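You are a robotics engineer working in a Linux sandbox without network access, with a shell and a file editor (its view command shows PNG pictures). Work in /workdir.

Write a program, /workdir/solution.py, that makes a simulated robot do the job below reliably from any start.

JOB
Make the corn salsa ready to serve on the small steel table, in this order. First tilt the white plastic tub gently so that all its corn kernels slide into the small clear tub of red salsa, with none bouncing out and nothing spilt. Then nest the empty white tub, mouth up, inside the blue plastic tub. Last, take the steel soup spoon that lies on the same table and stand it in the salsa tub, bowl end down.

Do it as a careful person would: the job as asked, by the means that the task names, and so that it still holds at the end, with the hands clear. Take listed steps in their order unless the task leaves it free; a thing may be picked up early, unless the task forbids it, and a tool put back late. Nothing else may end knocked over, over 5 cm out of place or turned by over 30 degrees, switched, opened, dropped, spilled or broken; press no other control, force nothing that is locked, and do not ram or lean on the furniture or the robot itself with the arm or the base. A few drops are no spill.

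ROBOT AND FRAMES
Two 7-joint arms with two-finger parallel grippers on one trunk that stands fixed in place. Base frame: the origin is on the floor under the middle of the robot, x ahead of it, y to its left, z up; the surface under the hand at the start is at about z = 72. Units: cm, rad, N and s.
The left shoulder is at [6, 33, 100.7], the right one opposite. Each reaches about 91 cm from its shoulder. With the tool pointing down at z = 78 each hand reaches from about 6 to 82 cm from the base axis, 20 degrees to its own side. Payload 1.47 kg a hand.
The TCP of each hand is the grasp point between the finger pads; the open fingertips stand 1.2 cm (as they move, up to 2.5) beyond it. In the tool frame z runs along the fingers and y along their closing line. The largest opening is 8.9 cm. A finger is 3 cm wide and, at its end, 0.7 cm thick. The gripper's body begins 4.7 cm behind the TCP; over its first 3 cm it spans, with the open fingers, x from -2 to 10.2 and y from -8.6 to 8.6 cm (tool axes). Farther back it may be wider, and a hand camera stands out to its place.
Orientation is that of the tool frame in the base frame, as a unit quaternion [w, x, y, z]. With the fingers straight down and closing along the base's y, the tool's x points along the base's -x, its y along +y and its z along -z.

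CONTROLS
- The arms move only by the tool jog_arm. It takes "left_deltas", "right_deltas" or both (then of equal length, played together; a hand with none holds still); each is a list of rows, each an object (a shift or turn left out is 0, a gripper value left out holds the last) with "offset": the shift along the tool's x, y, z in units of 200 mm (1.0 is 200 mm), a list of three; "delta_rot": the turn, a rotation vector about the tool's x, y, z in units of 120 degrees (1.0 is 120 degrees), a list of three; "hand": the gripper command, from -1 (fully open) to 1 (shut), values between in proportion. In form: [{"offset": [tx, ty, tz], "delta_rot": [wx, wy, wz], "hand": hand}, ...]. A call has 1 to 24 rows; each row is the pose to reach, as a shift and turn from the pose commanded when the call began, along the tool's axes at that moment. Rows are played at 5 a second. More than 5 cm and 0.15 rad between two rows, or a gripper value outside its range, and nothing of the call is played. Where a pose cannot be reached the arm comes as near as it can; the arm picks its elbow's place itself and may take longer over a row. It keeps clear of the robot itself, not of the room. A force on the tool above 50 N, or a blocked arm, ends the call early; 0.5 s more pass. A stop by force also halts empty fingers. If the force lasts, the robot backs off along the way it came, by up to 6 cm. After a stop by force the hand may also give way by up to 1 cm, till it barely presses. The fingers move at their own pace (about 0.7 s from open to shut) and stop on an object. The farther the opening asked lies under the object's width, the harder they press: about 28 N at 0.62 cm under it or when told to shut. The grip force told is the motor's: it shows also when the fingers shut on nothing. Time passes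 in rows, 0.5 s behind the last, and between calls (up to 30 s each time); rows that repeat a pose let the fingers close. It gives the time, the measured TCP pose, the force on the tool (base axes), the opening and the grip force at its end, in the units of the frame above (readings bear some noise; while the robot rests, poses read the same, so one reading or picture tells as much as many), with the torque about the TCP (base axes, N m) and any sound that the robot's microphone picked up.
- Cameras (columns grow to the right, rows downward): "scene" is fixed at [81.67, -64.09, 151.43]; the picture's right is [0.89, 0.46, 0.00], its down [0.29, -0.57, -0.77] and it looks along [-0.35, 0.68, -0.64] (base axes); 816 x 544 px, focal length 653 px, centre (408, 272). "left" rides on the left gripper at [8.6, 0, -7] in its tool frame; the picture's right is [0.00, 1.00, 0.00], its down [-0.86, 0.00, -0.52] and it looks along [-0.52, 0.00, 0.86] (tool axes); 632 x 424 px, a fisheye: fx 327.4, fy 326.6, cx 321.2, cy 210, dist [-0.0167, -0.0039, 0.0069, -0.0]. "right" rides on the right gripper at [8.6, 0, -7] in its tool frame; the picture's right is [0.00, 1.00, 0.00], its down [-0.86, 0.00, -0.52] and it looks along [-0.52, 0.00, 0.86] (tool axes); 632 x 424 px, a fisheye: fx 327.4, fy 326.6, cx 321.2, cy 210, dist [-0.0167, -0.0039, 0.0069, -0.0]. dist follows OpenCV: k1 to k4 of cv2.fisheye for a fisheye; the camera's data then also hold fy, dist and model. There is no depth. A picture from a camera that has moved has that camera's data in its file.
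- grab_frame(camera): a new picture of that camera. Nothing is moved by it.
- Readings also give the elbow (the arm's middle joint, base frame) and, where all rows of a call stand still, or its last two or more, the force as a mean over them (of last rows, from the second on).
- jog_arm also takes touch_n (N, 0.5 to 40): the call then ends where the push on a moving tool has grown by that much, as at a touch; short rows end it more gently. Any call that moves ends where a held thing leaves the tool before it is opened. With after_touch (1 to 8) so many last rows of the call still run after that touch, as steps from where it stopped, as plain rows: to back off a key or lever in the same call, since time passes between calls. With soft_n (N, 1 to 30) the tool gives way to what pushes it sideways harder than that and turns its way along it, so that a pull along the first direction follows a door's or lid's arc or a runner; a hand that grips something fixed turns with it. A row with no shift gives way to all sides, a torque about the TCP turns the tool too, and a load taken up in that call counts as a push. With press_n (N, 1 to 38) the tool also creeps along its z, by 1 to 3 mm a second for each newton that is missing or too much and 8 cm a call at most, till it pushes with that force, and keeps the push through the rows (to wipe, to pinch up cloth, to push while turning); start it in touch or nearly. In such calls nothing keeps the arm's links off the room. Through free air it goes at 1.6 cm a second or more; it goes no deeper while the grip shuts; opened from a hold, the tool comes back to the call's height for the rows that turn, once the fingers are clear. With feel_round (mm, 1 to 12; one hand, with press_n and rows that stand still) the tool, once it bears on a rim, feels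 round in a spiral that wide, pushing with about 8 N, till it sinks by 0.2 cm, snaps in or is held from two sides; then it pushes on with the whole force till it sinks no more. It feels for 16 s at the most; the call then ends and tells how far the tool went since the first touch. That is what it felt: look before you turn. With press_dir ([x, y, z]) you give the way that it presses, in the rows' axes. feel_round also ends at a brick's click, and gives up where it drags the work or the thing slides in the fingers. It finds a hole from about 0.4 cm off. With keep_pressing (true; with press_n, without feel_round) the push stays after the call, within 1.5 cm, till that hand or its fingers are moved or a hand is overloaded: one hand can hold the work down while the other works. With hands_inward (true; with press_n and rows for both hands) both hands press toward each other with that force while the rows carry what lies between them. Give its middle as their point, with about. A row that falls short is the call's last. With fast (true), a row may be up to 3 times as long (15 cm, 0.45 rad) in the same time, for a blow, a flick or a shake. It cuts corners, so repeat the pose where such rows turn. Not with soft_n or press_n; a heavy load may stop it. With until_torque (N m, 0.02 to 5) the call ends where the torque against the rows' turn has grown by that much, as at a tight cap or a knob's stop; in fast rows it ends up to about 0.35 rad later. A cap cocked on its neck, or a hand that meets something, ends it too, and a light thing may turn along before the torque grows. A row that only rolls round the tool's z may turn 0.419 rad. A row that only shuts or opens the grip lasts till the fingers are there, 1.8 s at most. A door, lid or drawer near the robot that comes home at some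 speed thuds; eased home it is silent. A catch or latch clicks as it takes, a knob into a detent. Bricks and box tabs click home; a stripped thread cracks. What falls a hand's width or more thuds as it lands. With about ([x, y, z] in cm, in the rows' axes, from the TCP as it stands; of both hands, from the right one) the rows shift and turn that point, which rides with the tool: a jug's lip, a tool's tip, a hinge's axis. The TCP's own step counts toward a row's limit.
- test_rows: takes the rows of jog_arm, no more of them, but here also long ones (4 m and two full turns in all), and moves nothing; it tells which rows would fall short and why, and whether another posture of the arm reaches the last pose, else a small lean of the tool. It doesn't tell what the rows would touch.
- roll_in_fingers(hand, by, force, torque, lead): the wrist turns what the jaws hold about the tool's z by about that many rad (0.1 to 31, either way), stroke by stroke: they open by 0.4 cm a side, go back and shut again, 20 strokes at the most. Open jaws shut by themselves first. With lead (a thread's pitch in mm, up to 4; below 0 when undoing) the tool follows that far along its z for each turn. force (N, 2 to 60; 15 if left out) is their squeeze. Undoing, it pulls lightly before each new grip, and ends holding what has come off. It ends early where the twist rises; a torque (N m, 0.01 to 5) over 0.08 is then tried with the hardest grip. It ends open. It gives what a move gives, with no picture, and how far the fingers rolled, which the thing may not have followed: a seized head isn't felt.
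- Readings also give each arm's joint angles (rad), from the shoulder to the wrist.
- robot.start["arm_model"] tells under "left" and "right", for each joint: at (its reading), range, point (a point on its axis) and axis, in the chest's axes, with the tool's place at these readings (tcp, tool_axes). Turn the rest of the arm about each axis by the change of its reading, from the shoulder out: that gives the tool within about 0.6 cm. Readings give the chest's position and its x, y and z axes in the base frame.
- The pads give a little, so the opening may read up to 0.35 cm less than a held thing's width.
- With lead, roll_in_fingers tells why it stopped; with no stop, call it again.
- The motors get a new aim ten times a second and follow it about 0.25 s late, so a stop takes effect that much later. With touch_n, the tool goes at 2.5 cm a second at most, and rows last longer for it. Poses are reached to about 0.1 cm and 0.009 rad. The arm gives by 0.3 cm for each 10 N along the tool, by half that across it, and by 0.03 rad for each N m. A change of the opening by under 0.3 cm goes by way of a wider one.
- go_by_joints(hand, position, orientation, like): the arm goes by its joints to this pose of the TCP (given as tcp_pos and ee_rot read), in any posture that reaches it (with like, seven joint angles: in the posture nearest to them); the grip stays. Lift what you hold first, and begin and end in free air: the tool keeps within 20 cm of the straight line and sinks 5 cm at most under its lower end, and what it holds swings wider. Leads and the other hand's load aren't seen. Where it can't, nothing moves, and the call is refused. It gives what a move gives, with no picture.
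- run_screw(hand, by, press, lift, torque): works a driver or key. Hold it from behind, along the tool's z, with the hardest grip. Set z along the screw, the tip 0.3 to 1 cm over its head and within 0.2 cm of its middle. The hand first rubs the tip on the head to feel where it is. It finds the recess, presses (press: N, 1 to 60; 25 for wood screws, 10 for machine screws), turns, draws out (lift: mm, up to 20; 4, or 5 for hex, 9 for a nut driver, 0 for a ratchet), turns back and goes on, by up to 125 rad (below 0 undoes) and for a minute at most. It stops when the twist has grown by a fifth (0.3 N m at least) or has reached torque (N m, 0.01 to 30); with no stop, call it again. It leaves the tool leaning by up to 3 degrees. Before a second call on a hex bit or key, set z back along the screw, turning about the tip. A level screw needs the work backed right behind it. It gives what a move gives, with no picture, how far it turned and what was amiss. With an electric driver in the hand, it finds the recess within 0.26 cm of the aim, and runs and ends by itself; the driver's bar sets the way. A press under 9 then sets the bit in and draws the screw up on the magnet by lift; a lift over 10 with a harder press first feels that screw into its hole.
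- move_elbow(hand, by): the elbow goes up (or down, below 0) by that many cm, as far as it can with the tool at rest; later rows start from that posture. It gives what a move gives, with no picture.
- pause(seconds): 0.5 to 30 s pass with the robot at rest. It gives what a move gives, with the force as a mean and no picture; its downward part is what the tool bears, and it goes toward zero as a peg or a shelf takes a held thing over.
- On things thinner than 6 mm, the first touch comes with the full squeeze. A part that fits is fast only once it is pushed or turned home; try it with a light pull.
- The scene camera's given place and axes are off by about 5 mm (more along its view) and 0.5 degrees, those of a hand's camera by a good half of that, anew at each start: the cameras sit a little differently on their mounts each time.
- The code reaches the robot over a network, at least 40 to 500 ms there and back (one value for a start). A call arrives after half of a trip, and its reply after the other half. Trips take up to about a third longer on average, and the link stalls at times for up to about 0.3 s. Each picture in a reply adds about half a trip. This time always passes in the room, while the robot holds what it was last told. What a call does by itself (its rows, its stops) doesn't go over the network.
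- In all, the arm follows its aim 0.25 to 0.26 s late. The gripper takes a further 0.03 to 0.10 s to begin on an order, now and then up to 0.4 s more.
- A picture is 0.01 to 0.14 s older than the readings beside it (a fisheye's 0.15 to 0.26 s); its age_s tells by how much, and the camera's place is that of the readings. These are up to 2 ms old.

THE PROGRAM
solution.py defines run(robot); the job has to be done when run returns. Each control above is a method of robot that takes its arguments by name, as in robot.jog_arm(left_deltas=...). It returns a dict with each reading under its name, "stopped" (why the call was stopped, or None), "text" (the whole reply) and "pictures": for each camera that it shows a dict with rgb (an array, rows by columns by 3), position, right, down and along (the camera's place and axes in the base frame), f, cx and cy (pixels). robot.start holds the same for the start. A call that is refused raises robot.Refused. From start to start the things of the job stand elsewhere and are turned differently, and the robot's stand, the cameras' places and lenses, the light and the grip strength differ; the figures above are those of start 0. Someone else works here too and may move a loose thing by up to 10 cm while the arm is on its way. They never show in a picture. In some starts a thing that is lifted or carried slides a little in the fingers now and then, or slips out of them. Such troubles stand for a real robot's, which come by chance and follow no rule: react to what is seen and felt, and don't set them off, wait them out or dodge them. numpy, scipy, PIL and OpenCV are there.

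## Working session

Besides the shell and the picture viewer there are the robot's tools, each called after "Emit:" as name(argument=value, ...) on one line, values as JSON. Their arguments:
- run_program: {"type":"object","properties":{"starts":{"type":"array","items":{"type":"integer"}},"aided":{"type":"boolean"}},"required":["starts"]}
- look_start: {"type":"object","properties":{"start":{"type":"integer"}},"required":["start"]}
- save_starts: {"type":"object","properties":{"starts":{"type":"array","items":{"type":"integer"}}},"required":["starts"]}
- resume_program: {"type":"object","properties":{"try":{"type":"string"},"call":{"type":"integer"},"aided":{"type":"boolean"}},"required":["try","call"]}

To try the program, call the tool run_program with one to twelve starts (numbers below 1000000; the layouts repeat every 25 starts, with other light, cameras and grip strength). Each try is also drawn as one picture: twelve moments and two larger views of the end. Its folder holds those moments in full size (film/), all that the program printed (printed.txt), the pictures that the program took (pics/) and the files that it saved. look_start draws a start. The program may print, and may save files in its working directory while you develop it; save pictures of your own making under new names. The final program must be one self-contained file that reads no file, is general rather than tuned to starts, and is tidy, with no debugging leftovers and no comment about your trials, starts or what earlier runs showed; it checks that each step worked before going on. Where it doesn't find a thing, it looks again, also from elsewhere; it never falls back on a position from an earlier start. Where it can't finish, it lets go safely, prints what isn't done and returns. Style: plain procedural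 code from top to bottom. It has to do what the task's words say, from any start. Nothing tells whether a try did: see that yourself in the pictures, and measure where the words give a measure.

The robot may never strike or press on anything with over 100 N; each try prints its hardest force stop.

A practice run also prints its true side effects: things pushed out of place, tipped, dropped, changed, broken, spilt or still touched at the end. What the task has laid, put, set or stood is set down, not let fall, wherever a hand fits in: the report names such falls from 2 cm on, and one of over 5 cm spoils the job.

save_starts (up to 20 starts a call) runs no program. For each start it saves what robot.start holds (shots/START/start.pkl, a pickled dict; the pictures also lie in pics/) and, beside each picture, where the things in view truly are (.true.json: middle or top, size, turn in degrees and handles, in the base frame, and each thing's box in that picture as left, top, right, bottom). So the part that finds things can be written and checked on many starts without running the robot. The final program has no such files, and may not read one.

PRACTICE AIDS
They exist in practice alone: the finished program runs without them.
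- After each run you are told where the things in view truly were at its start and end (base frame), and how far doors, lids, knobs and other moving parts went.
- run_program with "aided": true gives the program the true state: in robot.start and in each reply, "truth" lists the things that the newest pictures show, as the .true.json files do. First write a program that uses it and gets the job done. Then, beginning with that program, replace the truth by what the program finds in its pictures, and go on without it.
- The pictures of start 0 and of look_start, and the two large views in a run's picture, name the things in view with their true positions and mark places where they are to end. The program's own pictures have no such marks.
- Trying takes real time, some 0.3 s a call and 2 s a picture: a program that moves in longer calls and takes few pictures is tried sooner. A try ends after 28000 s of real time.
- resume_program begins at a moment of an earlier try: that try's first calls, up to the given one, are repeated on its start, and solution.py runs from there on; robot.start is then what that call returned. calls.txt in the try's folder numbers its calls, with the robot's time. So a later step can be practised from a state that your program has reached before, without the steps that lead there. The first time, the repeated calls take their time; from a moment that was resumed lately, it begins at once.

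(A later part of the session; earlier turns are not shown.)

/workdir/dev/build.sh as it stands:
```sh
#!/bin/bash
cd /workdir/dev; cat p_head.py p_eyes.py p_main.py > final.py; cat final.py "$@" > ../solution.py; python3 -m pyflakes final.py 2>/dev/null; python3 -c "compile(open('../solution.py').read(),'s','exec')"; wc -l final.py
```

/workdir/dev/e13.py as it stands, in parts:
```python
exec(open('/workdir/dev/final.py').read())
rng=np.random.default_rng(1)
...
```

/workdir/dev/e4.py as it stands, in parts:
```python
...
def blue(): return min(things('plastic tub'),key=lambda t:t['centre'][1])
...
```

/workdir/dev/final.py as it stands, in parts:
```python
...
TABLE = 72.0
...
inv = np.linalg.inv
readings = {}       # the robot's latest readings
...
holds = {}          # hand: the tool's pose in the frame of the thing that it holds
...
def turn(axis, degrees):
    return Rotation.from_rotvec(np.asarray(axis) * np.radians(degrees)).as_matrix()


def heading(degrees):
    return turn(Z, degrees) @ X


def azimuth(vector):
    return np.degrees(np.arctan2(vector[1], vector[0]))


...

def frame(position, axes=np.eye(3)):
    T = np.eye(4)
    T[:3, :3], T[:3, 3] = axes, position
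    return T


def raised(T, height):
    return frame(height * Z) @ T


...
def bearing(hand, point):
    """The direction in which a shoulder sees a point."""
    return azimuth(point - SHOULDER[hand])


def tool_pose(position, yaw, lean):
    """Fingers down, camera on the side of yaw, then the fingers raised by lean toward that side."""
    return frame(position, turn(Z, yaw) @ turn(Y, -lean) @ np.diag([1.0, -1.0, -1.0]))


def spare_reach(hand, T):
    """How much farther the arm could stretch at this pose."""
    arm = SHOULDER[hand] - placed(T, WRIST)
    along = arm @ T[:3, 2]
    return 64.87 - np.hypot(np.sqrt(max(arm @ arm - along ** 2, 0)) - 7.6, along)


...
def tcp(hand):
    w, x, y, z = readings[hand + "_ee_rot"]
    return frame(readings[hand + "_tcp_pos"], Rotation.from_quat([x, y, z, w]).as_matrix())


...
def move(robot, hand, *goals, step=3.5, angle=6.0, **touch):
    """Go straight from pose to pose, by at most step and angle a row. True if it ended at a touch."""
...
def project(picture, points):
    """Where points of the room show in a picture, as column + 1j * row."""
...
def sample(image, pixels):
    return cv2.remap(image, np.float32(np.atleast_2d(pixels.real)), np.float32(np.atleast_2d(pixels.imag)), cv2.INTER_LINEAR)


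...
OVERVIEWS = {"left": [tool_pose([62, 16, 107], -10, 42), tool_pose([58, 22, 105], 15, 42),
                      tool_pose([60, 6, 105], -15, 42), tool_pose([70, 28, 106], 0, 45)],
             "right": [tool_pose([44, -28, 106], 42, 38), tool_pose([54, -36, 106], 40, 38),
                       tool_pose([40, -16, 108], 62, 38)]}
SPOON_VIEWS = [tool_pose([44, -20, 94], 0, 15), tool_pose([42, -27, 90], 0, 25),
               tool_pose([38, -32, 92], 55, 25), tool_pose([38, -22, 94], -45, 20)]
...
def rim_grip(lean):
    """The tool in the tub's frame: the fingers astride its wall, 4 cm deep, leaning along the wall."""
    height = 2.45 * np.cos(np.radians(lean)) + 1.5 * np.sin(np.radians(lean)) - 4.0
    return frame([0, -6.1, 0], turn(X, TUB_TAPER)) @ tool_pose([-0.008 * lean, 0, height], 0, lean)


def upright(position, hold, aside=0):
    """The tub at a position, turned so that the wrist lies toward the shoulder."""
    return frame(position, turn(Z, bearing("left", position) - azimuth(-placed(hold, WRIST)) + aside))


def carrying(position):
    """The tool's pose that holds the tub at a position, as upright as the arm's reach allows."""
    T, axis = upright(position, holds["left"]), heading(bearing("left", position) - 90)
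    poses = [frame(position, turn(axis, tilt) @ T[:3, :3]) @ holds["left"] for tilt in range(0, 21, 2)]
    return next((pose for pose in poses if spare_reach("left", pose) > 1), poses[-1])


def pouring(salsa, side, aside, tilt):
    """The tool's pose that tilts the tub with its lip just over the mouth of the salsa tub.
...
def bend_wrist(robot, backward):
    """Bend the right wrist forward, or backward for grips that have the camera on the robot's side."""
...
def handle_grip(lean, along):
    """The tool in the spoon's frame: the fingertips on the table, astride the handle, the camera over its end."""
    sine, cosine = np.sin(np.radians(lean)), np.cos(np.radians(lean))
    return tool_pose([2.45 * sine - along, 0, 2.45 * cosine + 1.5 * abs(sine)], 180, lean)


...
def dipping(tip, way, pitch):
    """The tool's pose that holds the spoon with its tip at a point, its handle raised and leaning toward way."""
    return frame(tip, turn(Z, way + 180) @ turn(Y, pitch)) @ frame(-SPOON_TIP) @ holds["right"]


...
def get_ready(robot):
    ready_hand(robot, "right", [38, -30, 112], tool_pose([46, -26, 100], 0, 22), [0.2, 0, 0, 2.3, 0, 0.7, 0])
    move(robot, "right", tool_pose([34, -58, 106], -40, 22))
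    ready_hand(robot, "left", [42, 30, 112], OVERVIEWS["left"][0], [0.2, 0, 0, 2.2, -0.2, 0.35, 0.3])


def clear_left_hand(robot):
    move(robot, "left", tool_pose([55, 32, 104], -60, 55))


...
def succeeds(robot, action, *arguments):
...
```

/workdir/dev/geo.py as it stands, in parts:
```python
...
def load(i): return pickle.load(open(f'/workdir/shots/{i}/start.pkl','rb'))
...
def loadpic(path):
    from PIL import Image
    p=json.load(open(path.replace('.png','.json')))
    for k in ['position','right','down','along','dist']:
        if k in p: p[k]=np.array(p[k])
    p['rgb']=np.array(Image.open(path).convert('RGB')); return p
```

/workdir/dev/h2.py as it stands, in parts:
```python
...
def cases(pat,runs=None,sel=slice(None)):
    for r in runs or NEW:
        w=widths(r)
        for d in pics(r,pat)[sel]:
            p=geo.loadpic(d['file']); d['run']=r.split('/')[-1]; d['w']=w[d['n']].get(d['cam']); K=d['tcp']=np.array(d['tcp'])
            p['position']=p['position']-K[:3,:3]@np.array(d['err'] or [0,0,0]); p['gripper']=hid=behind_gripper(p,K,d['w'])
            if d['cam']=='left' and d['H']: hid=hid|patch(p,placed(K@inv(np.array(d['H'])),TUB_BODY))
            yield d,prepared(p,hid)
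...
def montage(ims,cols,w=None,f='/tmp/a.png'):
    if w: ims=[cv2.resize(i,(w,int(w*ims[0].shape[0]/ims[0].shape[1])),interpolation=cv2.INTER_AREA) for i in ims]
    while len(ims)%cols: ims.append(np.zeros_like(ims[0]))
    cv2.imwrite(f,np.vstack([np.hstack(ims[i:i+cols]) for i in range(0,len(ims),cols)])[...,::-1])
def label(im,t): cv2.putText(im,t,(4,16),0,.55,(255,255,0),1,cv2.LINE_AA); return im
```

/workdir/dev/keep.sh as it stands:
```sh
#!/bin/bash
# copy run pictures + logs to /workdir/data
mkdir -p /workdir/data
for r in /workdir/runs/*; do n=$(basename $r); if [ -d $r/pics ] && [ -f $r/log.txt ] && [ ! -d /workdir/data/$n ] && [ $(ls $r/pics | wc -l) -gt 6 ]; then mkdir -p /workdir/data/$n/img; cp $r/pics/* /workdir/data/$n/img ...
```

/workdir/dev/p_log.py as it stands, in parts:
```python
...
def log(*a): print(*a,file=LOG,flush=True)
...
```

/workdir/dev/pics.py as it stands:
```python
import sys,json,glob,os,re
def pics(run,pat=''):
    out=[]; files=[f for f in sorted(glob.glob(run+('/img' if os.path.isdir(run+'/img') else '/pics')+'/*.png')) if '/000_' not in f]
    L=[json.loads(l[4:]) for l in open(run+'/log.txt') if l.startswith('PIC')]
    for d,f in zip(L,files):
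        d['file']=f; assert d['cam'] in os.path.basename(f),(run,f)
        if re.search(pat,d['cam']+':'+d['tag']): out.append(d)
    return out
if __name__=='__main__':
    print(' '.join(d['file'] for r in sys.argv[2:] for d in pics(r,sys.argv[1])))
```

Emit:
run_program(starts=[150,175,200,225,250], aided=true)

```text
start 150: the program ran to its end; ended at 129 s after 52 calls; force stops 0; side effects: none; picture: runs/027_start150/film.png
truly, at the start (base frame, cm): plastic tub middle [72.2, 29.0, 76.5], turned -90.0 degrees; salsa tub middle [57.7, -10.3, 77.1], turned 175.0 degrees; plastic tub middle [70.4, 4.8, 76.5], turned 15.0 degrees; soup spoon middle [31.7, -25.5, 72.9], turned 152.0 degrees; foil ball middle [56.0, 24.9, 74.3], turned 120.0 degrees; sealed napkin pack middle [47.0, 10.5, 77.0], turned 102.0 degrees; sealed chilli powder jar middle [31.0, 8.0, 81.5], turned 90.0 degrees; tostada middle [39.4, -7.1, 76.5], turned 30.0 degrees; tostada middle [39.8, -7.1, 75.8], turned -20.0 degrees; tostada middle [39.3, -6.6, 75.1], turned -70.0 degrees; tostada middle [39.8, -7.0, 74.4], turned -120.0 degrees; tostada middle [39.2, -7.1, 73.7], turned -170.0 degrees
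truly, at the end (base frame, cm): plastic tub middle [72.4, 29.1, 76.5], turned -92.0 degrees; salsa tub middle [57.7, -10.3, 77.1], turned 175.0 degrees; plastic tub middle [70.4, 4.8, 76.5], turned 15.0 degrees; soup spoon middle [31.7, -25.5, 72.9], turned 152.0 degrees; foil ball middle [56.0, 24.9, 74.3], turned 120.0 degrees; sealed napkin pack middle [47.0, 10.5, 77.0], turned 102.0 degrees; gordita middle [100.9, 10.0, 72.7], turned 170.0 degrees; sealed chilli powder jar middle [31.0, 8.0, 81.5], turned 90.0 degrees
The corn is in the salsa, the white tub is in the blue one, and the spoon stands in the salsa.

start 175: the program ran to its end; ended at 146 s after 52 calls; force stops 0; side effects: none; picture: runs/027_start175/film.png
truly, at the start (base frame, cm): plastic tub middle [72.2, 29.0, 76.5], turned -90.0 degrees; salsa tub middle [57.7, -10.3, 77.1], turned 175.0 degrees; plastic tub middle [70.4, 4.8, 76.5], turned 15.0 degrees; soup spoon middle [31.7, -25.5, 72.9], turned 152.0 degrees; sealed chilli powder jar middle [31.0, 8.0, 81.5], turned 90.0 degrees; sealed napkin pack middle [47.0, 10.5, 77.0], turned 102.0 degrees; tostada middle [39.4, -7.1, 76.5], turned 30.0 degrees; tostada middle [39.8, -7.0, 75.8], turned -20.0 degrees; tostada middle [39.3, -6.6, 75.1], turned -70.0 degrees; tostada middle [39.8, -7.0, 74.4], turned -120.0 degrees; tostada middle [39.2, -7.1, 73.7], turned -170.0 degrees
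truly, at the end (base frame, cm): plastic tub middle [72.1, 28.9, 76.5], turned -94.0 degrees; salsa tub middle [57.7, -10.3, 77.1], turned 175.0 degrees; plastic tub middle [70.4, 4.8, 76.5], turned 15.0 degrees; soup spoon middle [31.7, -25.5, 72.9], turned 152.0 degrees; foil ball middle [56.0, 25.0, 74.3], turned 120.0 degrees; sealed napkin pack middle [47.0, 10.5, 77.0], turned 102.0 degrees; gordita middle [100.9, 10.0, 72.7], turned 170.0 degrees; sealed chilli powder jar middle [31.0, 8.0, 81.5], turned 90.0 degrees
truly, parts that move: bucket handle turns from 93 (shut) to -93 (open) degrees: 93 at the start, 93 to 93 on the way, 93 at the end
The corn is in the salsa, the white tub is in the blue one, and the spoon stands in the salsa.

start 200: the program ran to its end; ended at 153 s after 55 calls; force stops 0; side effects: none; picture: runs/027_start200/film.png
truly, at the start (base frame, cm): plastic tub middle [72.2, 29.0, 76.5], turned -90.0 degrees; salsa tub middle [57.7, -10.3, 77.1], turned 175.0 degrees; plastic tub middle [70.4, 4.8, 76.5], turned 15.0 degrees; soup spoon middle [31.7, -25.5, 72.9], turned 152.0 degrees; tostada middle [39.4, -7.1, 76.5], turned 30.0 degrees; tostada middle [39.8, -7.0, 75.8], turned -20.0 degrees; tostada middle [39.3, -6.6, 75.1], turned -70.0 degrees; sealed chilli powder jar middle [31.0, 8.0, 81.5], turned 90.0 degrees; tostada middle [39.8, -7.0, 74.4], turned -120.0 degrees; tostada middle [39.2, -7.1, 73.7], turned -170.0 degrees; tostada middle [39.9, -6.8, 73.0], turned 140.0 degrees
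truly, at the end (base frame, cm): plastic tub middle [72.2, 29.0, 76.5], turned -100.0 degrees; salsa tub middle [57.7, -10.3, 77.1], turned 175.0 degrees; plastic tub middle [70.4, 4.8, 76.5], turned 15.0 degrees; soup spoon middle [31.7, -25.5, 72.9], turned 152.0 degrees; foil ball middle [56.0, 25.0, 74.3], turned 120.0 degrees; sealed napkin pack middle [47.0, 10.5, 77.0], turned 102.0 degrees; gordita middle [100.9, 10.0, 72.7], turned 170.0 degrees; sealed chilli powder jar middle [31.0, 8.0, 81.5], turned 90.0 degrees
The corn is in the salsa, the white tub is in the blue one, and the spoon stands in the salsa.

start 225: the program ran to its end; ended at 131 s after 52 calls; force stops 0; side effects: none; picture: runs/027_start225/film.png
truly, at the start (base frame, cm): plastic tub middle [72.2, 29.0, 76.5], turned -90.0 degrees; salsa tub middle [57.7, -10.3, 77.1], turned 175.0 degrees; plastic tub middle [70.4, 4.8, 76.5], turned 15.0 degrees; soup spoon middle [31.7, -25.5, 72.9], turned 152.0 degrees; sealed chilli powder jar middle [31.0, 8.0, 81.5], turned 90.0 degrees; tostada middle [39.4, -7.1, 76.5], turned 30.0 degrees; tostada middle [39.8, -7.0, 75.8], turned -20.0 degrees; sealed napkin pack middle [47.0, 10.5, 77.0], turned 102.0 degrees; tostada middle [39.3, -6.6, 75.1], turned -70.0 degrees; tostada middle [39.8, -7.0, 74.4], turned -120.0 degrees; tostada middle [39.2, -7.1, 73.7], turned -170.0 degrees; tostada middle [39.9, -6.8, 73.0], turned 140.0 degrees; tostada middle [39.1, -6.9, 72.3], turned 90.0 degrees
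truly, at the end (base frame, cm): plastic tub middle [72.1, 29.2, 76.5], turned -90.0 degrees; salsa tub middle [57.7, -10.3, 77.1], turned 175.0 degrees; plastic tub middle [70.4, 4.8, 76.5], turned 15.0 degrees; soup spoon middle [31.7, -25.5, 72.9], turned 152.0 degrees; foil ball middle [56.0, 25.0, 74.3], turned 120.0 degrees; sealed napkin pack middle [47.0, 10.5, 77.0], turned 102.0 degrees; gordita middle [100.9, 10.0, 72.7], turned 170.0 degrees; sealed chilli powder jar middle [31.0, 8.0, 81.5], turned 90.0 degrees
truly, parts that move: bucket handle turns from 93 (shut) to -93 (open) degrees: 93 at the start, 93 to 93 on the way, 93 at the end
The corn is in the salsa, the white tub is in the blue one, and the spoon stands in the salsa.

start 250: the program ran to its end; ended at 134 s after 55 calls; force stops 0; side effects: none; picture: runs/027_start250/film.png
truly, at the start (base frame, cm): plastic tub middle [72.2, 29.0, 76.5], turned -90.0 degrees; salsa tub middle [57.7, -10.3, 77.1], turned 175.0 degrees; plastic tub middle [70.4, 4.8, 76.5], turned 15.0 degrees; soup spoon middle [31.7, -25.5, 72.9], turned 152.0 degrees; sealed chilli powder jar middle [31.0, 8.0, 81.5], turned 90.0 degrees; sealed napkin pack middle [47.0, 10.5, 77.0], turned 102.0 degrees; tostada middle [39.4, -7.1, 76.5], turned 30.0 degrees; foil ball middle [56.0, 25.0, 74.3], turned 120.0 degrees; tostada middle [39.8, -7.0, 75.8], turned -20.0 degrees; tostada middle [39.3, -6.6, 75.1], turned -70.0 degrees; tostada middle [39.8, -7.0, 74.4], turned -120.0 degrees; tostada middle [39.2, -7.1, 73.7], turned -170.0 degrees; tostada middle [39.9, -6.8, 73.0], turned 140.0 degrees
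truly, at the end (base frame, cm): plastic tub middle [72.3, 28.9, 76.5], turned -105.0 degrees; salsa tub middle [57.7, -10.3, 77.1], turned 175.0 degrees; plastic tub middle [70.4, 4.8, 76.5], turned 15.0 degrees; soup spoon middle [31.7, -25.5, 72.9], turned 152.0 degrees; foil ball middle [56.0, 25.0, 74.3], turned 120.0 degrees; sealed napkin pack middle [47.0, 10.5, 77.0], turned 102.0 degrees; sealed chilli powder jar middle [31.0, 8.0, 81.5], turned 90.0 degrees; gordita middle [100.9, 10.0, 72.7], turned 170.0 degrees
truly, parts that move: bucket handle turns from 93 (shut) to -93 (open) degrees: 93 at the start, 93 to 93 on the way, 93 at the end
The corn is in the salsa, the white tub is in the blue one, and the spoon stands in the salsa.
```

```bash
cd /workdir; dev/keep.sh; ls runs/027_start250/film | head -20; cat > dev/e11.py <<'EOF'
exec(open('/workdir/dev/h2.py').read())
ims=[]
for r in ('250','200'):
  L=list(cases('left:.*pour_corn$',['/workdir/data/027_start'+r]))
  L=[x for x in L if 'take_tub' not in x[0]['tag']]
  for d,p in L[4:6]+L[-2:-1]: ims.append(label(p['rgb'].copy(),f"{r} {d['n']} tilt %.0f"%np.degrees(np.arccos((d['tcp']@inv(np.array(d['H'])))[2,2]))))
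montage(ims,3,500)
EOF
python3 dev/e11.py
```

```text
00_0s.png
01_16s.png
02_28s.png
03_34s.png
04_49s.png
05_65s.png
06_77s.png
07_90s.png
08_102s.png
09_108s.png
10_126s.png
11_134s.png
```

View /tmp/a.png

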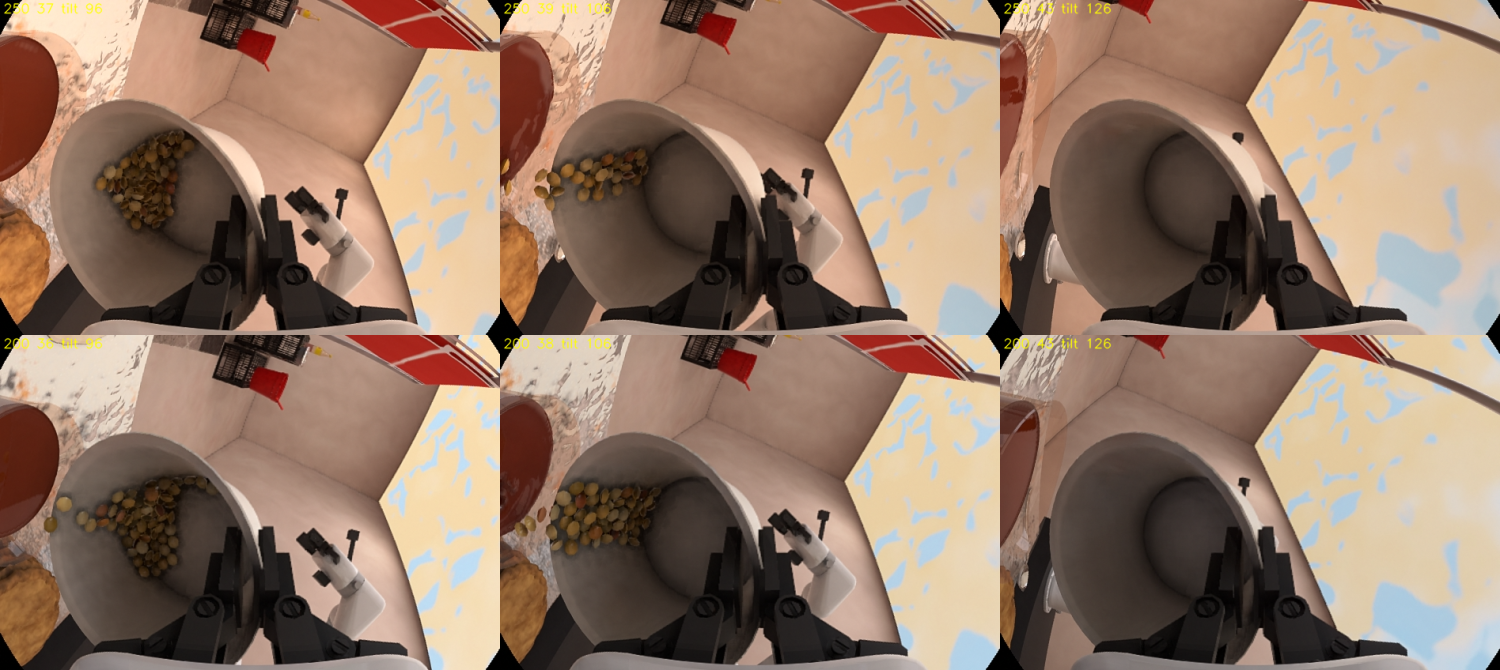

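```bash
cd /workdir; cat > dev/e11.py <<'EOF'
exec(open('/workdir/dev/h2.py').read())
ims=[]
for r in ('250','200','225','150','175'):
  L=list(cases('left:^pour_corn$|left:pour_corn$',['/workdir/data/027_start'+r]))
  d,p=L[-1]; c=project(p,np.array([57.7,-10.3,76])); x,y=int(c.real),int(c.imag)
  im=cv2.copyMakeBorder(p['rgb'],150,150,150,150,0)[y+150-120:y+150+120,x+150-130:x+150+130]
  ims.append(label(cv2.resize(im,(390,360),interpolation=cv2.INTER_CUBIC),r))
  f=sorted(glob.glob(f'/workdir/runs/027_start{r}/film/*'))[-1]; s=cv2.imread(f)[...,::-1]
  p=geo.loadpic(glob.glob(f'/workdir/runs/027_start{r}/pics/000_scene.png')[0]) if glob.glob(f'/workdir/runs/027_start{r}/pics/000_scene.png') else geo.loadpic('/workdir/start0/pics/000_scene.png')
  c=project(p,np.array([57.7,-10.3,74]))*s.shape[1]/816; x,y=int(c.real),int(c.imag); k=int(90*s.shape[1]/816)
  ims.append(label(cv2.resize(np.ascontiguousarray(s[y-k:y+k,x-k:x+k]),(390,360),interpolation=cv2.INTER_CUBIC),r))
montage(ims[:8],4)
EOF
python3 dev/e11.py
```

```text
(no output)
```

View /tmp/a.png

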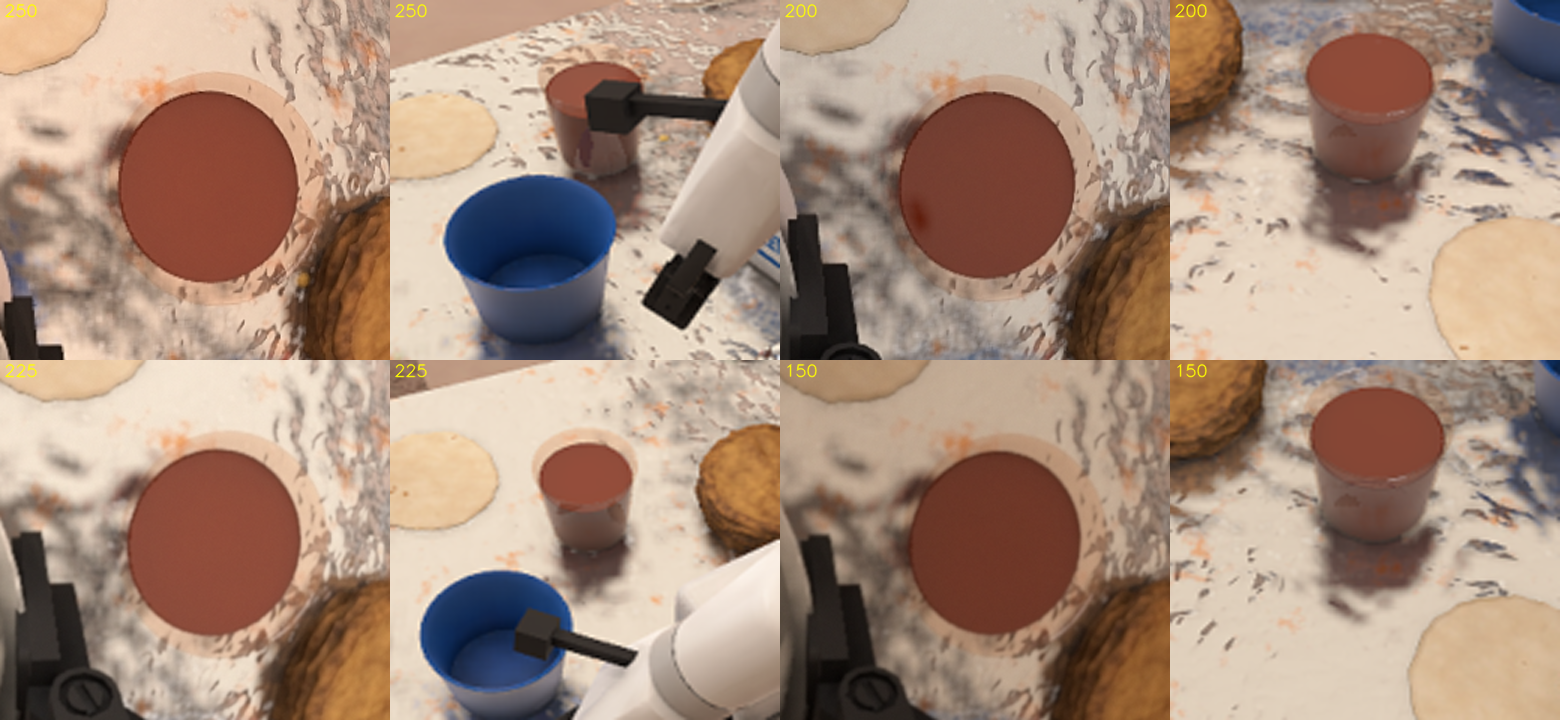

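```bash
cd /workdir; cat > dev/stray.py <<'EOF'
"""Scan the hand pictures of runs for kernel-sized yellow blobs on the table plane; show the best candidates."""
import sys,glob,json,os
sys.path.insert(0,'/workdir/dev')
import numpy as np, cv2, geo
exec(open('/workdir/dev/final.py').read())
C=0.08; xs=np.arange(22,100,C); ys=np.arange(-42,40,C); gx,gy=np.meshgrid(xs,ys); G=np.dstack([gx,gy,np.full_like(gx,72.25)])
def scan(run):
    S=0; W=0; tops=[]
    for f in sorted(glob.glob(run+'/pics/*.png')):
        if 'scene' in f or '/000_' in f: continue
        p=geo.loadpic(f)
        if p['along'][2]>-0.45: continue
        px=project(p,G); dist=np.linalg.norm(G-p['position'],axis=2)
        ok=(px.real>3)&(px.real<628)&(px.imag>3)&(px.imag<400)&(dist<48)&((G-p['position'])@p['along']>0)
        L=np.log(np.float32(p['rgb'])+10); y=sample(L[...,1]-L[...,2]-0.9*np.maximum(L[...,0]-L[...,1],0),px)
        blob=cv2.GaussianBlur(y,(0,0),2.2)
        ringk=np.zeros((25,25),np.uint8); cv2.circle(ringk,(12,12),11,1,1)
        s=(blob-cv2.dilate(blob,ringk))*ok
        for _ in range(3):
            r,c=np.unravel_index(s.argmax(),s.shape); tops.append((float(s[r,c]),xs[c],ys[r],f,px[r,c])); s[max(r-20,0):r+20,max(c-20,0):c+20]=0
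    return sorted(tops,key=lambda t:-t[0])
ims=[]
for run in sys.argv[1:]:
    T=scan(run); keep=[]
    for t in T:
        if all(np.hypot(t[1]-k[1],t[2]-k[2])>1.5 for k in keep): keep.append(t)
    keep=keep[:4]
    print(os.path.basename(run),' '.join('%.2f@(%.0f,%.0f)#%s'%(t[0],t[1],t[2],os.path.basename(t[3])[:5]) for t in keep))
    for t in keep:
        im=cv2.copyMakeBorder(cv2.imread(t[3]),40,40,40,40,0); x,y=int(t[4].real),int(t[4].imag)
        im=cv2.resize(im[y+16:y+64,x+16:x+64],(120,120),interpolation=cv2.INTER_CUBIC)
        cv2.putText(im,'%s %.2f'%(run.split('start')[1],t[0]),(2,12),0,.42,(255,0,0),1,cv2.LINE_AA); ims.append(im)
while len(ims)%12: ims.append(np.zeros_like(ims[0]))
cv2.imwrite('/tmp/a.png',np.vstack([np.hstack(ims[i:i+12]) for i in range(0,len(ims),12)]))
EOF
python3 - <<'EOF'
import glob,json
n=set()
for f in glob.glob('/workdir/shots/*/pics/*.true.json'):
    d=json.load(open(f)); d=d if isinstance(d,list) else d.get('things',d)
    n|={t['name'] for t in d}
print(n)
EOF
time python3 dev/stray.py runs/027_* runs/021_start88
```

```text
{'tostada', 'salsa tub', 'plastic tub', 'sealed chilli powder jar', 'sealed napkin pack', 'foil ball', 'soup spoon'}
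027_start150 0.23@(91,-13)#062_l 0.16@(43,-27)#037_l 0.15@(66,30)#030_l 0.13@(70,39)#030_l
027_start175 0.29@(72,40)#032_l 0.20@(55,-13)#039_l 0.18@(92,-13)#035_l 0.18@(42,-26)#039_l
027_start200 0.22@(48,-23)#041_l 0.21@(92,-13)#035_l 0.17@(35,-29)#041_l 0.16@(79,-11)#024_l
027_start225 0.21@(92,-13)#032_l 0.20@(33,-28)#036_l 0.19@(57,-11)#036_l 0.18@(79,-21)#032_l
027_start250 0.28@(48,-6)#066_l 0.26@(54,-10)#037_l 0.23@(92,-12)#033_l 0.20@(79,-20)#066_l
021_start88 0.25@(59,-26)#039_l 0.22@(92,-18)#109_r 0.19@(95,-17)#078_l 0.18@(67,-14)#039_l
real	0m6.562s
user	0m6.398s
sys	0m0.313s
```

View /tmp/a.png

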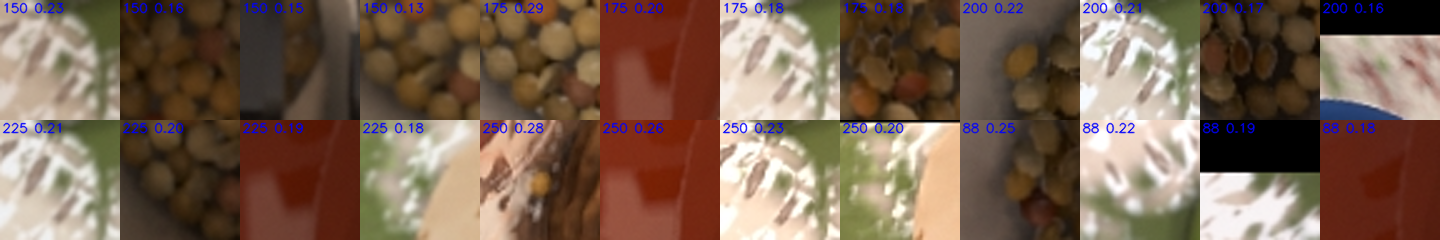

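```bash
cd /workdir; python3 - <<'EOF'
s=open('dev/stray.py').read()
s=s.replace("""    for f in sorted(glob.glob(run+'/pics/*.png')):
        if 'scene' in f or '/000_' in f: continue
""","""    files=[f for f in sorted(glob.glob(run+'/pics/*.png')) if 'scene' not in f and '/000_' not in f]
    last=max(i for i,f in enumerate(files) if 'left' in f and abs(geo.loadpic(f)['right'][2])>0.75)
    for f in files[last+1:]:
""")
s=s.replace("0.9*np.maximum(L[...,0]-L[...,1],0)","0.9*np.abs(L[...,0]-L[...,1]-0.15)")
s=s.replace("keep=keep[:4]","keep=keep[:2]")
open('dev/stray.py','w').write(s)
EOF
python3 dev/stray.py runs/027_* runs/018* runs/019* runs/020* runs/021* runs/026* | cut -c1-70 | paste - - 
```

```text
027_start150 0.08@(91,-13)#062_l 0.06@(81,-28)#062_l	027_start175 0.06@(56,-31)#064_l 0.05@(56,-22)#064_l
027_start200 0.10@(55,0)#069_l 0.10@(78,-17)#069_l	027_start225 0.09@(92,-13)#061_l 0.08@(56,-31)#061_l
027_start250 0.28@(48,-6)#066_l 0.14@(35,5)#066_l	018_start75 0.13@(66,-28)#086_r 0.12@(22,-21)#098_r
018_start76 0.57@(52,-34)#086_r 0.31@(52,-35)#103_r	019_start77 0.25@(50,-20)#083_r 0.23@(39,-23)#097_r
019_start78 0.15@(92,-8)#106_r 0.13@(71,-5)#092_r	019_start79 0.31@(52,-23)#099_r 0.18@(29,6)#080_r
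019_start80 0.18@(44,-34)#112_r 0.16@(29,1)#088_r	019_start81 0.17@(58,-9)#097_r 0.17@(41,14)#092_r
019_start82 0.16@(25,6)#081_r 0.14@(86,-4)#067_l	020_start83 0.18@(30,6)#113_r 0.14@(51,-25)#098_r
020_start84 0.18@(50,-4)#104_r 0.15@(100,-4)#068_l	020_start85 0.29@(44,-34)#079_r 0.18@(27,-1)#116_r
020_start86 0.19@(43,-4)#069_l 0.16@(30,6)#143_r	020_start87 0.15@(68,-28)#106_r 0.14@(38,14)#132_r
020_start88 0.13@(92,-18)#084_l 0.10@(95,-18)#084_l	020_start89 0.17@(30,6)#104_r 0.14@(51,3)#082_r
021_start113 0.11@(84,-32)#117_r 0.10@(84,-28)#064_l	021_start138 0.21@(83,1)#067_l 0.18@(54,-3)#077_l
021_start88 0.14@(33,-0)#088_r 0.11@(31,-1)#085_r	026_start125 0.13@(92,-12)#083_l 0.11@(83,6)#095_l
026_start126 0.14@(70,14)#092_l 0.12@(56,7)#089_l	026_start127 0.27@(51,-20)#087_r 0.25@(37,12)#124_r
026_start128 0.24@(100,11)#083_l 0.10@(42,1)#083_l	026_start129 0.18@(86,-13)#065_l 0.13@(100,1)#085_l
026_start131 0.19@(75,2)#134_r 0.17@(30,7)#104_r	
```

View /tmp/a.png

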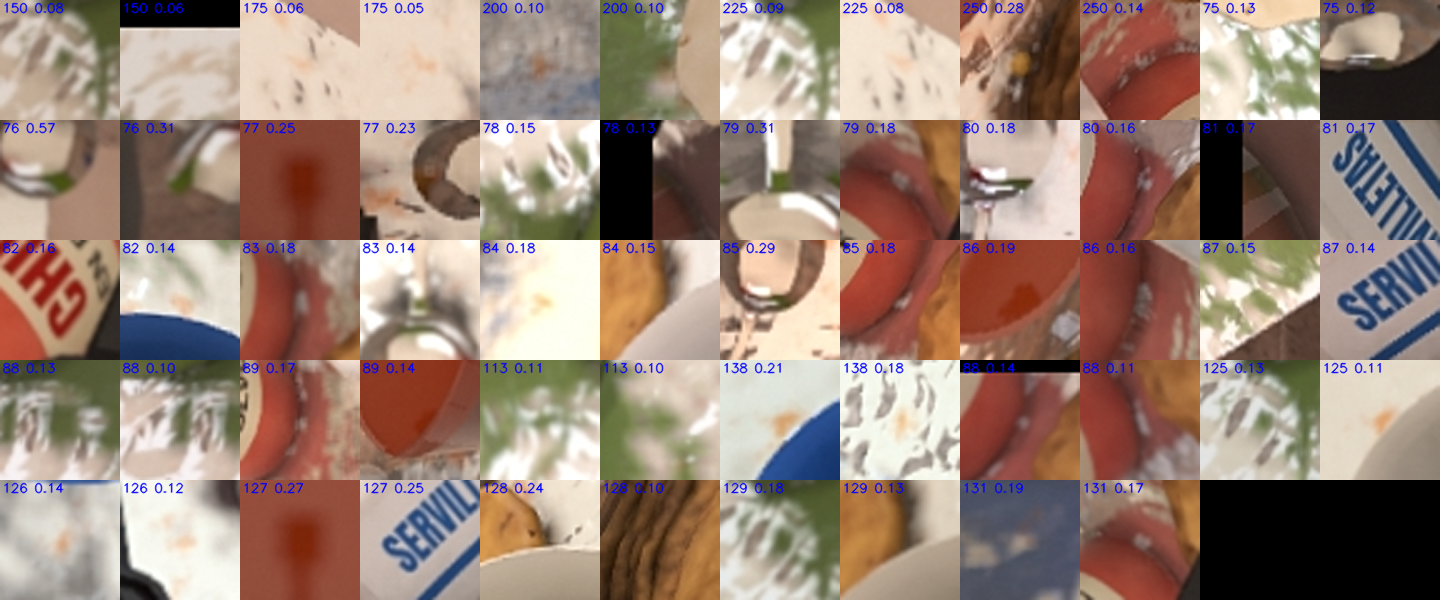

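```bash
cd /workdir/dev; cat > t_reach.py <<'EOF'

# ======== virtual reach test
import os
N=int(os.getcwd().split('start')[1]); rng=np.random.default_rng(N); OUT=open('reach.txt','w')
def check_grip(robot,hand): pass
def low(robot,hand,drop,tag,bad):
    D=inv(tcp(hand))@raised(tcp(hand),-drop)
    r=robot.test_rows(**{hand+'_deltas':[{'offset':(D[:3,3]/20*s).tolist()} for s in (0.5,1)]})
    t=r['text'].split('\n')[0]
    if 'short' in t and 'no row' not in t.lower() and 'none' not in t.lower(): bad.append(tag+': '+t[:110])
    SEEN.add(t[:60])
SEEN=set()
def ext(a,b): return rng.choice([a,b,rng.uniform(a,b)])
def right_case(robot,bad):
    spoon=frame([ext(28,51),ext(-37,-20),TABLE],turn(Z,ext(-75,75)+180*rng.integers(2))); salsa=np.array([ext(51,71),ext(-24,0),82.2])
    g=[(-10,3.3),(-10,3.3),(15,4.2)][rng.integers(3)]; grip=handle_grip(*g)
    bad.append('spoon %s %.0f %s salsa %s'%(spoon[:2,3].round(),azimuth(spoon[:3,0]),g[0],salsa[:2].round()))
    holds.pop('right',None)
    bend_wrist(robot,False)
    for v in SPOON_VIEWS: move(robot,'right',v,step=4.9,angle=8.5)
    backward = bool(spoon[:3, 0] @ heading(bearing("right", (spoon @ grip)[:3, 3])) > 0)
    move(robot, "right", raised(tcp("right"), 8)); bend_wrist(robot, backward)
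    TAG[0]='approach'; move(robot, "right", raised(spoon @ grip, 22), raised(spoon @ grip, 14)); low(robot,'right',14,'grip',bad)
    holds['right']=grip; above=raised(spoon@grip,22); move(robot,'right',above)
    TAG[0]='unwind'
    if backward: move(robot, "right", tool_pose(above[:3, 3], bearing("right", above[:3, 3]) + 120, 0))
    way = bearing("right", salsa) + 35; ahead=heading(way); TAG[0]='look'
    for back, height in ((8.5, 18), (5, 13.5)): move(robot, "right", tool_pose(salsa - back * ahead + height * Z, way, 40))
    TAG[0]='dip'; move(robot, "right", dipping(salsa + 2 * Z, way, 76), step=2); low(robot,'right',12,'dip',bad)
    TAG[0]='after'
    for back, height, aside in ((10, 18, 0), (12, 12, 20), (14, 16, -10)):
        move(robot, "right", tool_pose(salsa - back * heading(way + aside) + height * Z, way + aside, 45))
def left_case(robot,bad):
    white=np.array([ext(70,93),ext(16,35),81]); salsa=np.array([ext(51,71),ext(-24,0),82.2]); blue=np.array([ext(66,83),ext(-5,14),81]); slide=rng.choice([0,0,12,22])
    holds.pop('left',None); TAG[0]='overview'; move(robot,'left',OVERVIEWS['left'][0])
    for lean in range(35, 56, 5):
        grip = rim_grip(lean)
        if spare_reach("left", upright(white, grip) @ grip) > 1.5: break
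    bad.append('white %s salsa %s blue %s lean %d slide %d'%(white[:2].round(),salsa[:2].round(),blue[:2].round(),lean,slide))
    TAG[0]='grip'; move(robot,'left',raised(upright(white,grip)@grip,12)); low(robot,'left',12,'grip',bad); holds['left']=grip
    beside = salsa + 14 * heading(bearing("left", salsa) + 70) + 11.8 * Z
    TAG[0]='beside'; move(robot,'left',carrying(beside))
    manner = max([(25, 0), (15, 0), (15, 10), (5, 10), (5, 20)], key=lambda manner:min(5, *[spare_reach("left", pouring(salsa, *manner, tilt)) for tilt in range(76, 132, 5)]))
    def tilt(a,b):
        TAG[0]='tilt %d-%d'%(a,b); move(robot,'left',*[raised(pouring(salsa,*manner,t),9) for t in np.linspace(a,b,5)]); low(robot,'left',9,TAG[0],bad)
    tilt(40,40); tilt(40,66)
    holds['left']=grip@frame(Z)@frame([0,0,0],turn(Y,SG*slide))@frame(-Z)
    tilt(66,96); tilt(96,126); tilt(126,146); tilt(146,40)
    TAG[0]='beside2'; move(robot,'left',carrying(beside))
    TAG[0]='blue'; move(robot,'left',carrying(blue + 13 * heading(bearing("left", blue) + 90) + 13 * Z)); move(robot,'left',carrying(blue+11.5*Z))
    T=carrying(blue+3*Z); move(robot,'left',raised(T,9)); low(robot,'left',9,'nest',bad)
    bad[0]+=' nest tilt %.0f'%np.degrees(np.arccos(min(1,(T@inv(holds['left']))[2,2])))
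    TAG[0]='clear'; clear_left_hand(robot)
SG=next(s for s in(1,-1) if (rim_grip(35)@frame([0,0,0],turn(Y,s*10)))[0,2]<rim_grip(35)[0,2])
TAG=['']
def run(robot):
    readings.update(robot.start); get_ready(robot)
    hand='left' if N%2 else 'right'
    if hand=='right': clear_left_hand(robot)
    for i in range(16):
        bad=[]
        try: (left_case if N%2 else right_case)(robot,bad)
        except (Setback,robot.Refused) as e:
            bad.append('FAIL %s %s q %s'%(TAG[0],str(e)[:80],np.round(readings[hand+'_joint angles'],1).tolist())); succeeds(robot,back_off,hand)
        print('ok ' if len(bad)==1 else 'BAD',*bad,file=OUT,flush=True)
    print(SEEN,file=OUT,flush=True)
EOF
./build.sh t_reach.py
```

```text
803 final.py
```

Emit:
run_program(starts=[1,26,2,27], aided=true)

```text
start 1: the program ran to its end; ended at 720 s after 365 calls; force stops 0; side effects: none; picture: runs/028_start1/film.png
truly, at the start (base frame, cm): plastic tub middle [75.7, 25.8, 76.5], turned -175.0 degrees; salsa tub middle [57.7, -0.8, 77.1], turned -164.0 degrees; plastic tub middle [75.8, 5.5, 76.5], turned -150.0 degrees; soup spoon middle [48.7, -27.6, 72.9], turned -51.0 degrees; tostada middle [34.4, -7.1, 76.5], turned 30.0 degrees; tostada middle [34.8, -7.0, 75.8], turned -20.0 degrees; sealed chilli powder jar middle [26.0, 8.0, 81.5], turned 90.0 degrees; tostada middle [34.3, -6.6, 75.1], turned -70.0 degrees; tostada middle [34.8, -7.0, 74.4], turned -120.0 degrees; tostada middle [34.2, -7.1, 73.7], turned -170.0 degrees; sealed napkin pack middle [42.0, 10.5, 77.0], turned 102.0 degrees; tostada middle [34.9, -6.8, 73.0], turned 140.0 degrees; tostada middle [34.1, -6.9, 72.3], turned 90.0 degrees
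truly, at the end (base frame, cm): plastic tub middle [75.7, 25.8, 76.5], turned -175.0 degrees; salsa tub middle [57.7, -0.8, 77.1], turned -164.0 degrees; plastic tub middle [75.8, 5.5, 76.5], turned -150.0 degrees; soup spoon middle [48.7, -27.6, 72.9], turned -51.0 degrees; foil ball middle [51.0, 25.0, 74.3], turned 120.0 degrees; sealed napkin pack middle [42.0, 10.5, 77.0], turned 102.0 degrees; sealed chilli powder jar middle [26.0, 8.0, 81.5], turned 90.0 degrees
truly, parts that move: bucket handle turns from 93 (shut) to -93 (open) degrees: 93 at the start, 93 to 93 on the way, 93 at the end; cream pump slides from 0 (shut) to 13 (open) mm: -0 at the start, -0 to -0 on the way, -0 at the end

start 26: the program ran to its end; ended at 535 s after 262 calls; force stops 0; side effects: none; picture: runs/028_start26/film.png
truly, at the start (base frame, cm): plastic tub middle [75.7, 25.8, 76.5], turned -175.0 degrees; salsa tub middle [57.7, -0.8, 77.1], turned -164.0 degrees; plastic tub middle [75.8, 5.5, 76.5], turned -151.0 degrees; soup spoon middle [48.7, -27.6, 72.9], turned -51.0 degrees; tostada middle [34.4, -7.1, 76.5], turned 30.0 degrees; tostada middle [34.8, -7.1, 75.8], turned -20.0 degrees; tostada middle [34.3, -6.6, 75.1], turned -70.0 degrees; tostada middle [34.8, -7.0, 74.4], turned -120.0 degrees; tostada middle [34.2, -7.1, 73.7], turned -170.0 degrees; sealed chilli powder jar middle [26.0, 8.0, 81.5], turned 90.0 degrees; tostada middle [34.9, -6.8, 73.0], turned 140.0 degrees; tostada middle [34.1, -6.9, 72.3], turned 90.0 degrees; sealed napkin pack middle [42.0, 10.5, 77.0], turned 102.0 degrees
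truly, at the end (base frame, cm): plastic tub middle [75.7, 25.8, 76.5], turned -175.0 degrees; salsa tub middle [57.7, -0.8, 77.1], turned -164.0 degrees; plastic tub middle [75.8, 5.5, 76.5], turned -151.0 degrees; soup spoon middle [48.7, -27.6, 72.9], turned -51.0 degrees; tostada middle [34.4, -7.1, 76.5], turned 30.0 degrees; tostada middle [34.8, -7.1, 75.8], turned -20.0 degrees; tostada middle [34.3, -6.6, 75.1], turned -70.0 degrees; tostada middle [34.8, -7.0, 74.4], turned -120.0 degrees; tostada middle [34.2, -7.1, 73.7], turned -170.0 degrees; tostada middle [34.9, -6.8, 73.0], turned 140.0 degrees; tostada middle [34.1, -6.9, 72.3], turned 90.0 degrees; foil ball middle [51.0, 24.9, 74.3], turned 120.0 degrees; sealed napkin pack middle [42.0, 10.5, 77.0], turned 102.0 degrees; tortilla middle [66.3, -20.7, 72.2]; sealed chilli powder jar middle [26.0, 8.0, 81.5], turned 90.0 degrees
truly, parts that move: bucket handle turns from 93 (shut) to -93 (open) degrees: 93 at the start, 93 to 93 on the way, 93 at the end

start 2: the program ran to its end; ended at 680 s after 291 calls; force stops 0; side effects: none; picture: runs/028_start2/film.png
truly, at the start (base frame, cm): plastic tub middle [90.5, 26.0, 76.5], turned -179.0 degrees; salsa tub middle [52.5, -20.6, 77.1], turned -176.0 degrees; plastic tub middle [68.0, 10.8, 76.5], turned -119.0 degrees; soup spoon middle [31.3, -26.3, 72.9], turned 39.0 degrees; tostada middle [34.4, -7.1, 76.5], turned 30.0 degrees; tostada middle [34.8, -7.0, 75.8], turned -20.0 degrees; tostada middle [34.3, -6.6, 75.1], turned -70.0 degrees; tostada middle [34.8, -7.0, 74.4], turned -120.0 degrees; sealed chilli powder jar middle [26.0, 8.0, 81.5], turned 90.0 degrees
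truly, at the end (base frame, cm): plastic tub middle [90.5, 26.0, 76.5], turned -179.0 degrees; salsa tub middle [52.5, -20.6, 77.1], turned -176.0 degrees; plastic tub middle [68.0, 10.8, 76.5], turned -119.0 degrees; soup spoon middle [31.3, -26.3, 72.9], turned 39.0 degrees; tostada middle [34.4, -7.1, 76.5], turned 30.0 degrees; tostada middle [34.8, -7.0, 75.8], turned -20.0 degrees; tostada middle [34.3, -6.6, 75.1], turned -70.0 degrees; tostada middle [34.8, -7.0, 74.4], turned -120.0 degrees; tostada middle [34.2, -7.1, 73.7], turned -170.0 degrees; tostada middle [34.9, -6.8, 73.0], turned 140.0 degrees; tostada middle [34.1, -6.9, 72.3], turned 90.0 degrees; sealed napkin pack middle [42.0, 10.5, 77.0], turned 102.0 degrees; foil ball middle [51.0, 25.0, 74.3], turned 120.0 degrees; sealed chilli powder jar middle [26.0, 8.0, 81.5], turned 90.0 degrees; tortilla middle [66.3, -20.7, 72.2]
truly, parts that move: bucket handle turns from 93 (shut) to -93 (open) degrees: 93 at the start, 93 to 93 on the way, 93 at the end
back_off: the right hand fell short

start 27: the program ran to its end; ended at 641 s after 334 calls; force stops 0; side effects: chilli jar was pushed out of place; picture: runs/028_start27/film.png
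truly, at the start (base frame, cm): plastic tub middle [90.5, 26.0, 76.5], turned -179.0 degrees; salsa tub middle [52.5, -20.6, 77.1], turned -176.0 degrees; plastic tub middle [68.0, 10.8, 76.5], turned -119.0 degrees; soup spoon middle [31.3, -26.3, 72.9], turned 39.0 degrees; tostada middle [34.4, -7.1, 76.5], turned 30.0 degrees; tostada middle [34.8, -7.0, 75.8], turned -20.0 degrees; tostada middle [34.3, -6.6, 75.1], turned -70.0 degrees; tostada middle [34.8, -7.0, 74.4], turned -120.0 degrees; tostada middle [34.2, -7.1, 73.7], turned -170.0 degrees; tostada middle [34.9, -6.8, 73.0], turned 140.0 degrees; sealed chilli powder jar middle [26.0, 8.0, 81.5], turned 90.0 degrees; tostada middle [34.1, -6.9, 72.3], turned 90.0 degrees
truly, at the end (base frame, cm): plastic tub middle [90.5, 26.0, 76.5], turned -179.0 degrees; salsa tub middle [52.5, -20.6, 77.1], turned -176.0 degrees; plastic tub middle [68.0, 10.8, 76.5], turned -119.0 degrees; soup spoon middle [31.3, -26.3, 72.9], turned 39.0 degrees; foil ball middle [51.0, 25.0, 74.3], turned 120.0 degrees; sealed napkin pack middle [43.4, 7.3, 77.0], turned 93.0 degrees; sealed chilli powder jar middle [30.5, 10.8, 81.5], turned 86.0 degrees
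truly, parts that move: bucket handle turns from 93 (shut) to -93 (open) degrees: 93 at the start, 93 to 93 on the way, 93 at the end; cream pump slides from 0 (shut) to 13 (open) mm: -0 at the start, -0 to -0 on the way, -0 at the end
```

```bash
cd /workdir; for r in runs/028_*; do echo $r $(grep -c "^ok" $r/reach.txt); grep -v "^ok" $r/reach.txt | cut -c1-330; done; grep -h "nest tilt [1-9]" runs/028_*/reach.txt | cut -c1-120
```

```text
runs/028_start1 16
{'every row is in reach'}
runs/028_start2 14
BAD spoon [ 51. -37.] -58 -10 salsa [71.  0.] FAIL look the right hand fell short q [-0.0, 1.3, 1.8, 0.5, 1.8, -1.3, 2.6]
BAD spoon [ 42. -37.] -75 15 salsa [71. -4.] FAIL after the right hand fell short q [3.0, -1.3, -1.7, 0.4, 2.5, -1.3, 2.1]
{'every row is in reach'}
runs/028_start26 15
BAD spoon [ 51. -37.] -75 15 salsa [71.  0.] FAIL look the right hand fell short q [3.1, -1.2, -1.4, 0.6, 1.9, -1.3, 2.7]
{'every row is in reach'}
runs/028_start27 13
BAD white [70. 16.] salsa [71. -5.] blue [66. -5.] lean 35 slide 22 FAIL beside2 the left hand fell short q [0.5, 1.0, 0.1, 0.4, 0.2, 1.4, 0.7]
BAD white [79. 35.] salsa [ 69. -24.] blue [83. 14.] lean 35 slide 22 FAIL tilt 66-96 the left hand fell short q [0.8, 1.2, -0.2, 0.4, 0.8, 0.6, 0.8]
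BAD white [71. 16.] salsa [ 71. -24.] blue [83. 11.] lean 35 slide 12 FAIL tilt 66-96 the left hand fell short q [-2.3, -1.5, 1.2, 0.4, 2.5, 0.9, 0.8]
{'every row is in reach'}
ok  white [70. 16.] salsa [51.  0.] blue [83. -4.] lean 35 slide 12 nest tilt 4
ok  white [70. 30.] salsa [71. -7.] blue [83. -5.] lean 35 slide 12 nest tilt 6
ok  white [71. 35.] salsa [ 51. -24.] blue [83. -5.] lean 35 slide 22 nest tilt 10
ok  white [93. 27.] salsa [51. -3.] blue [83. -5.] lean 40 slide 12 nest tilt 2
ok  white [92. 32.] salsa [51. -5.] blue [83. -5.] lean 35 slide 12 nest tilt 6
```

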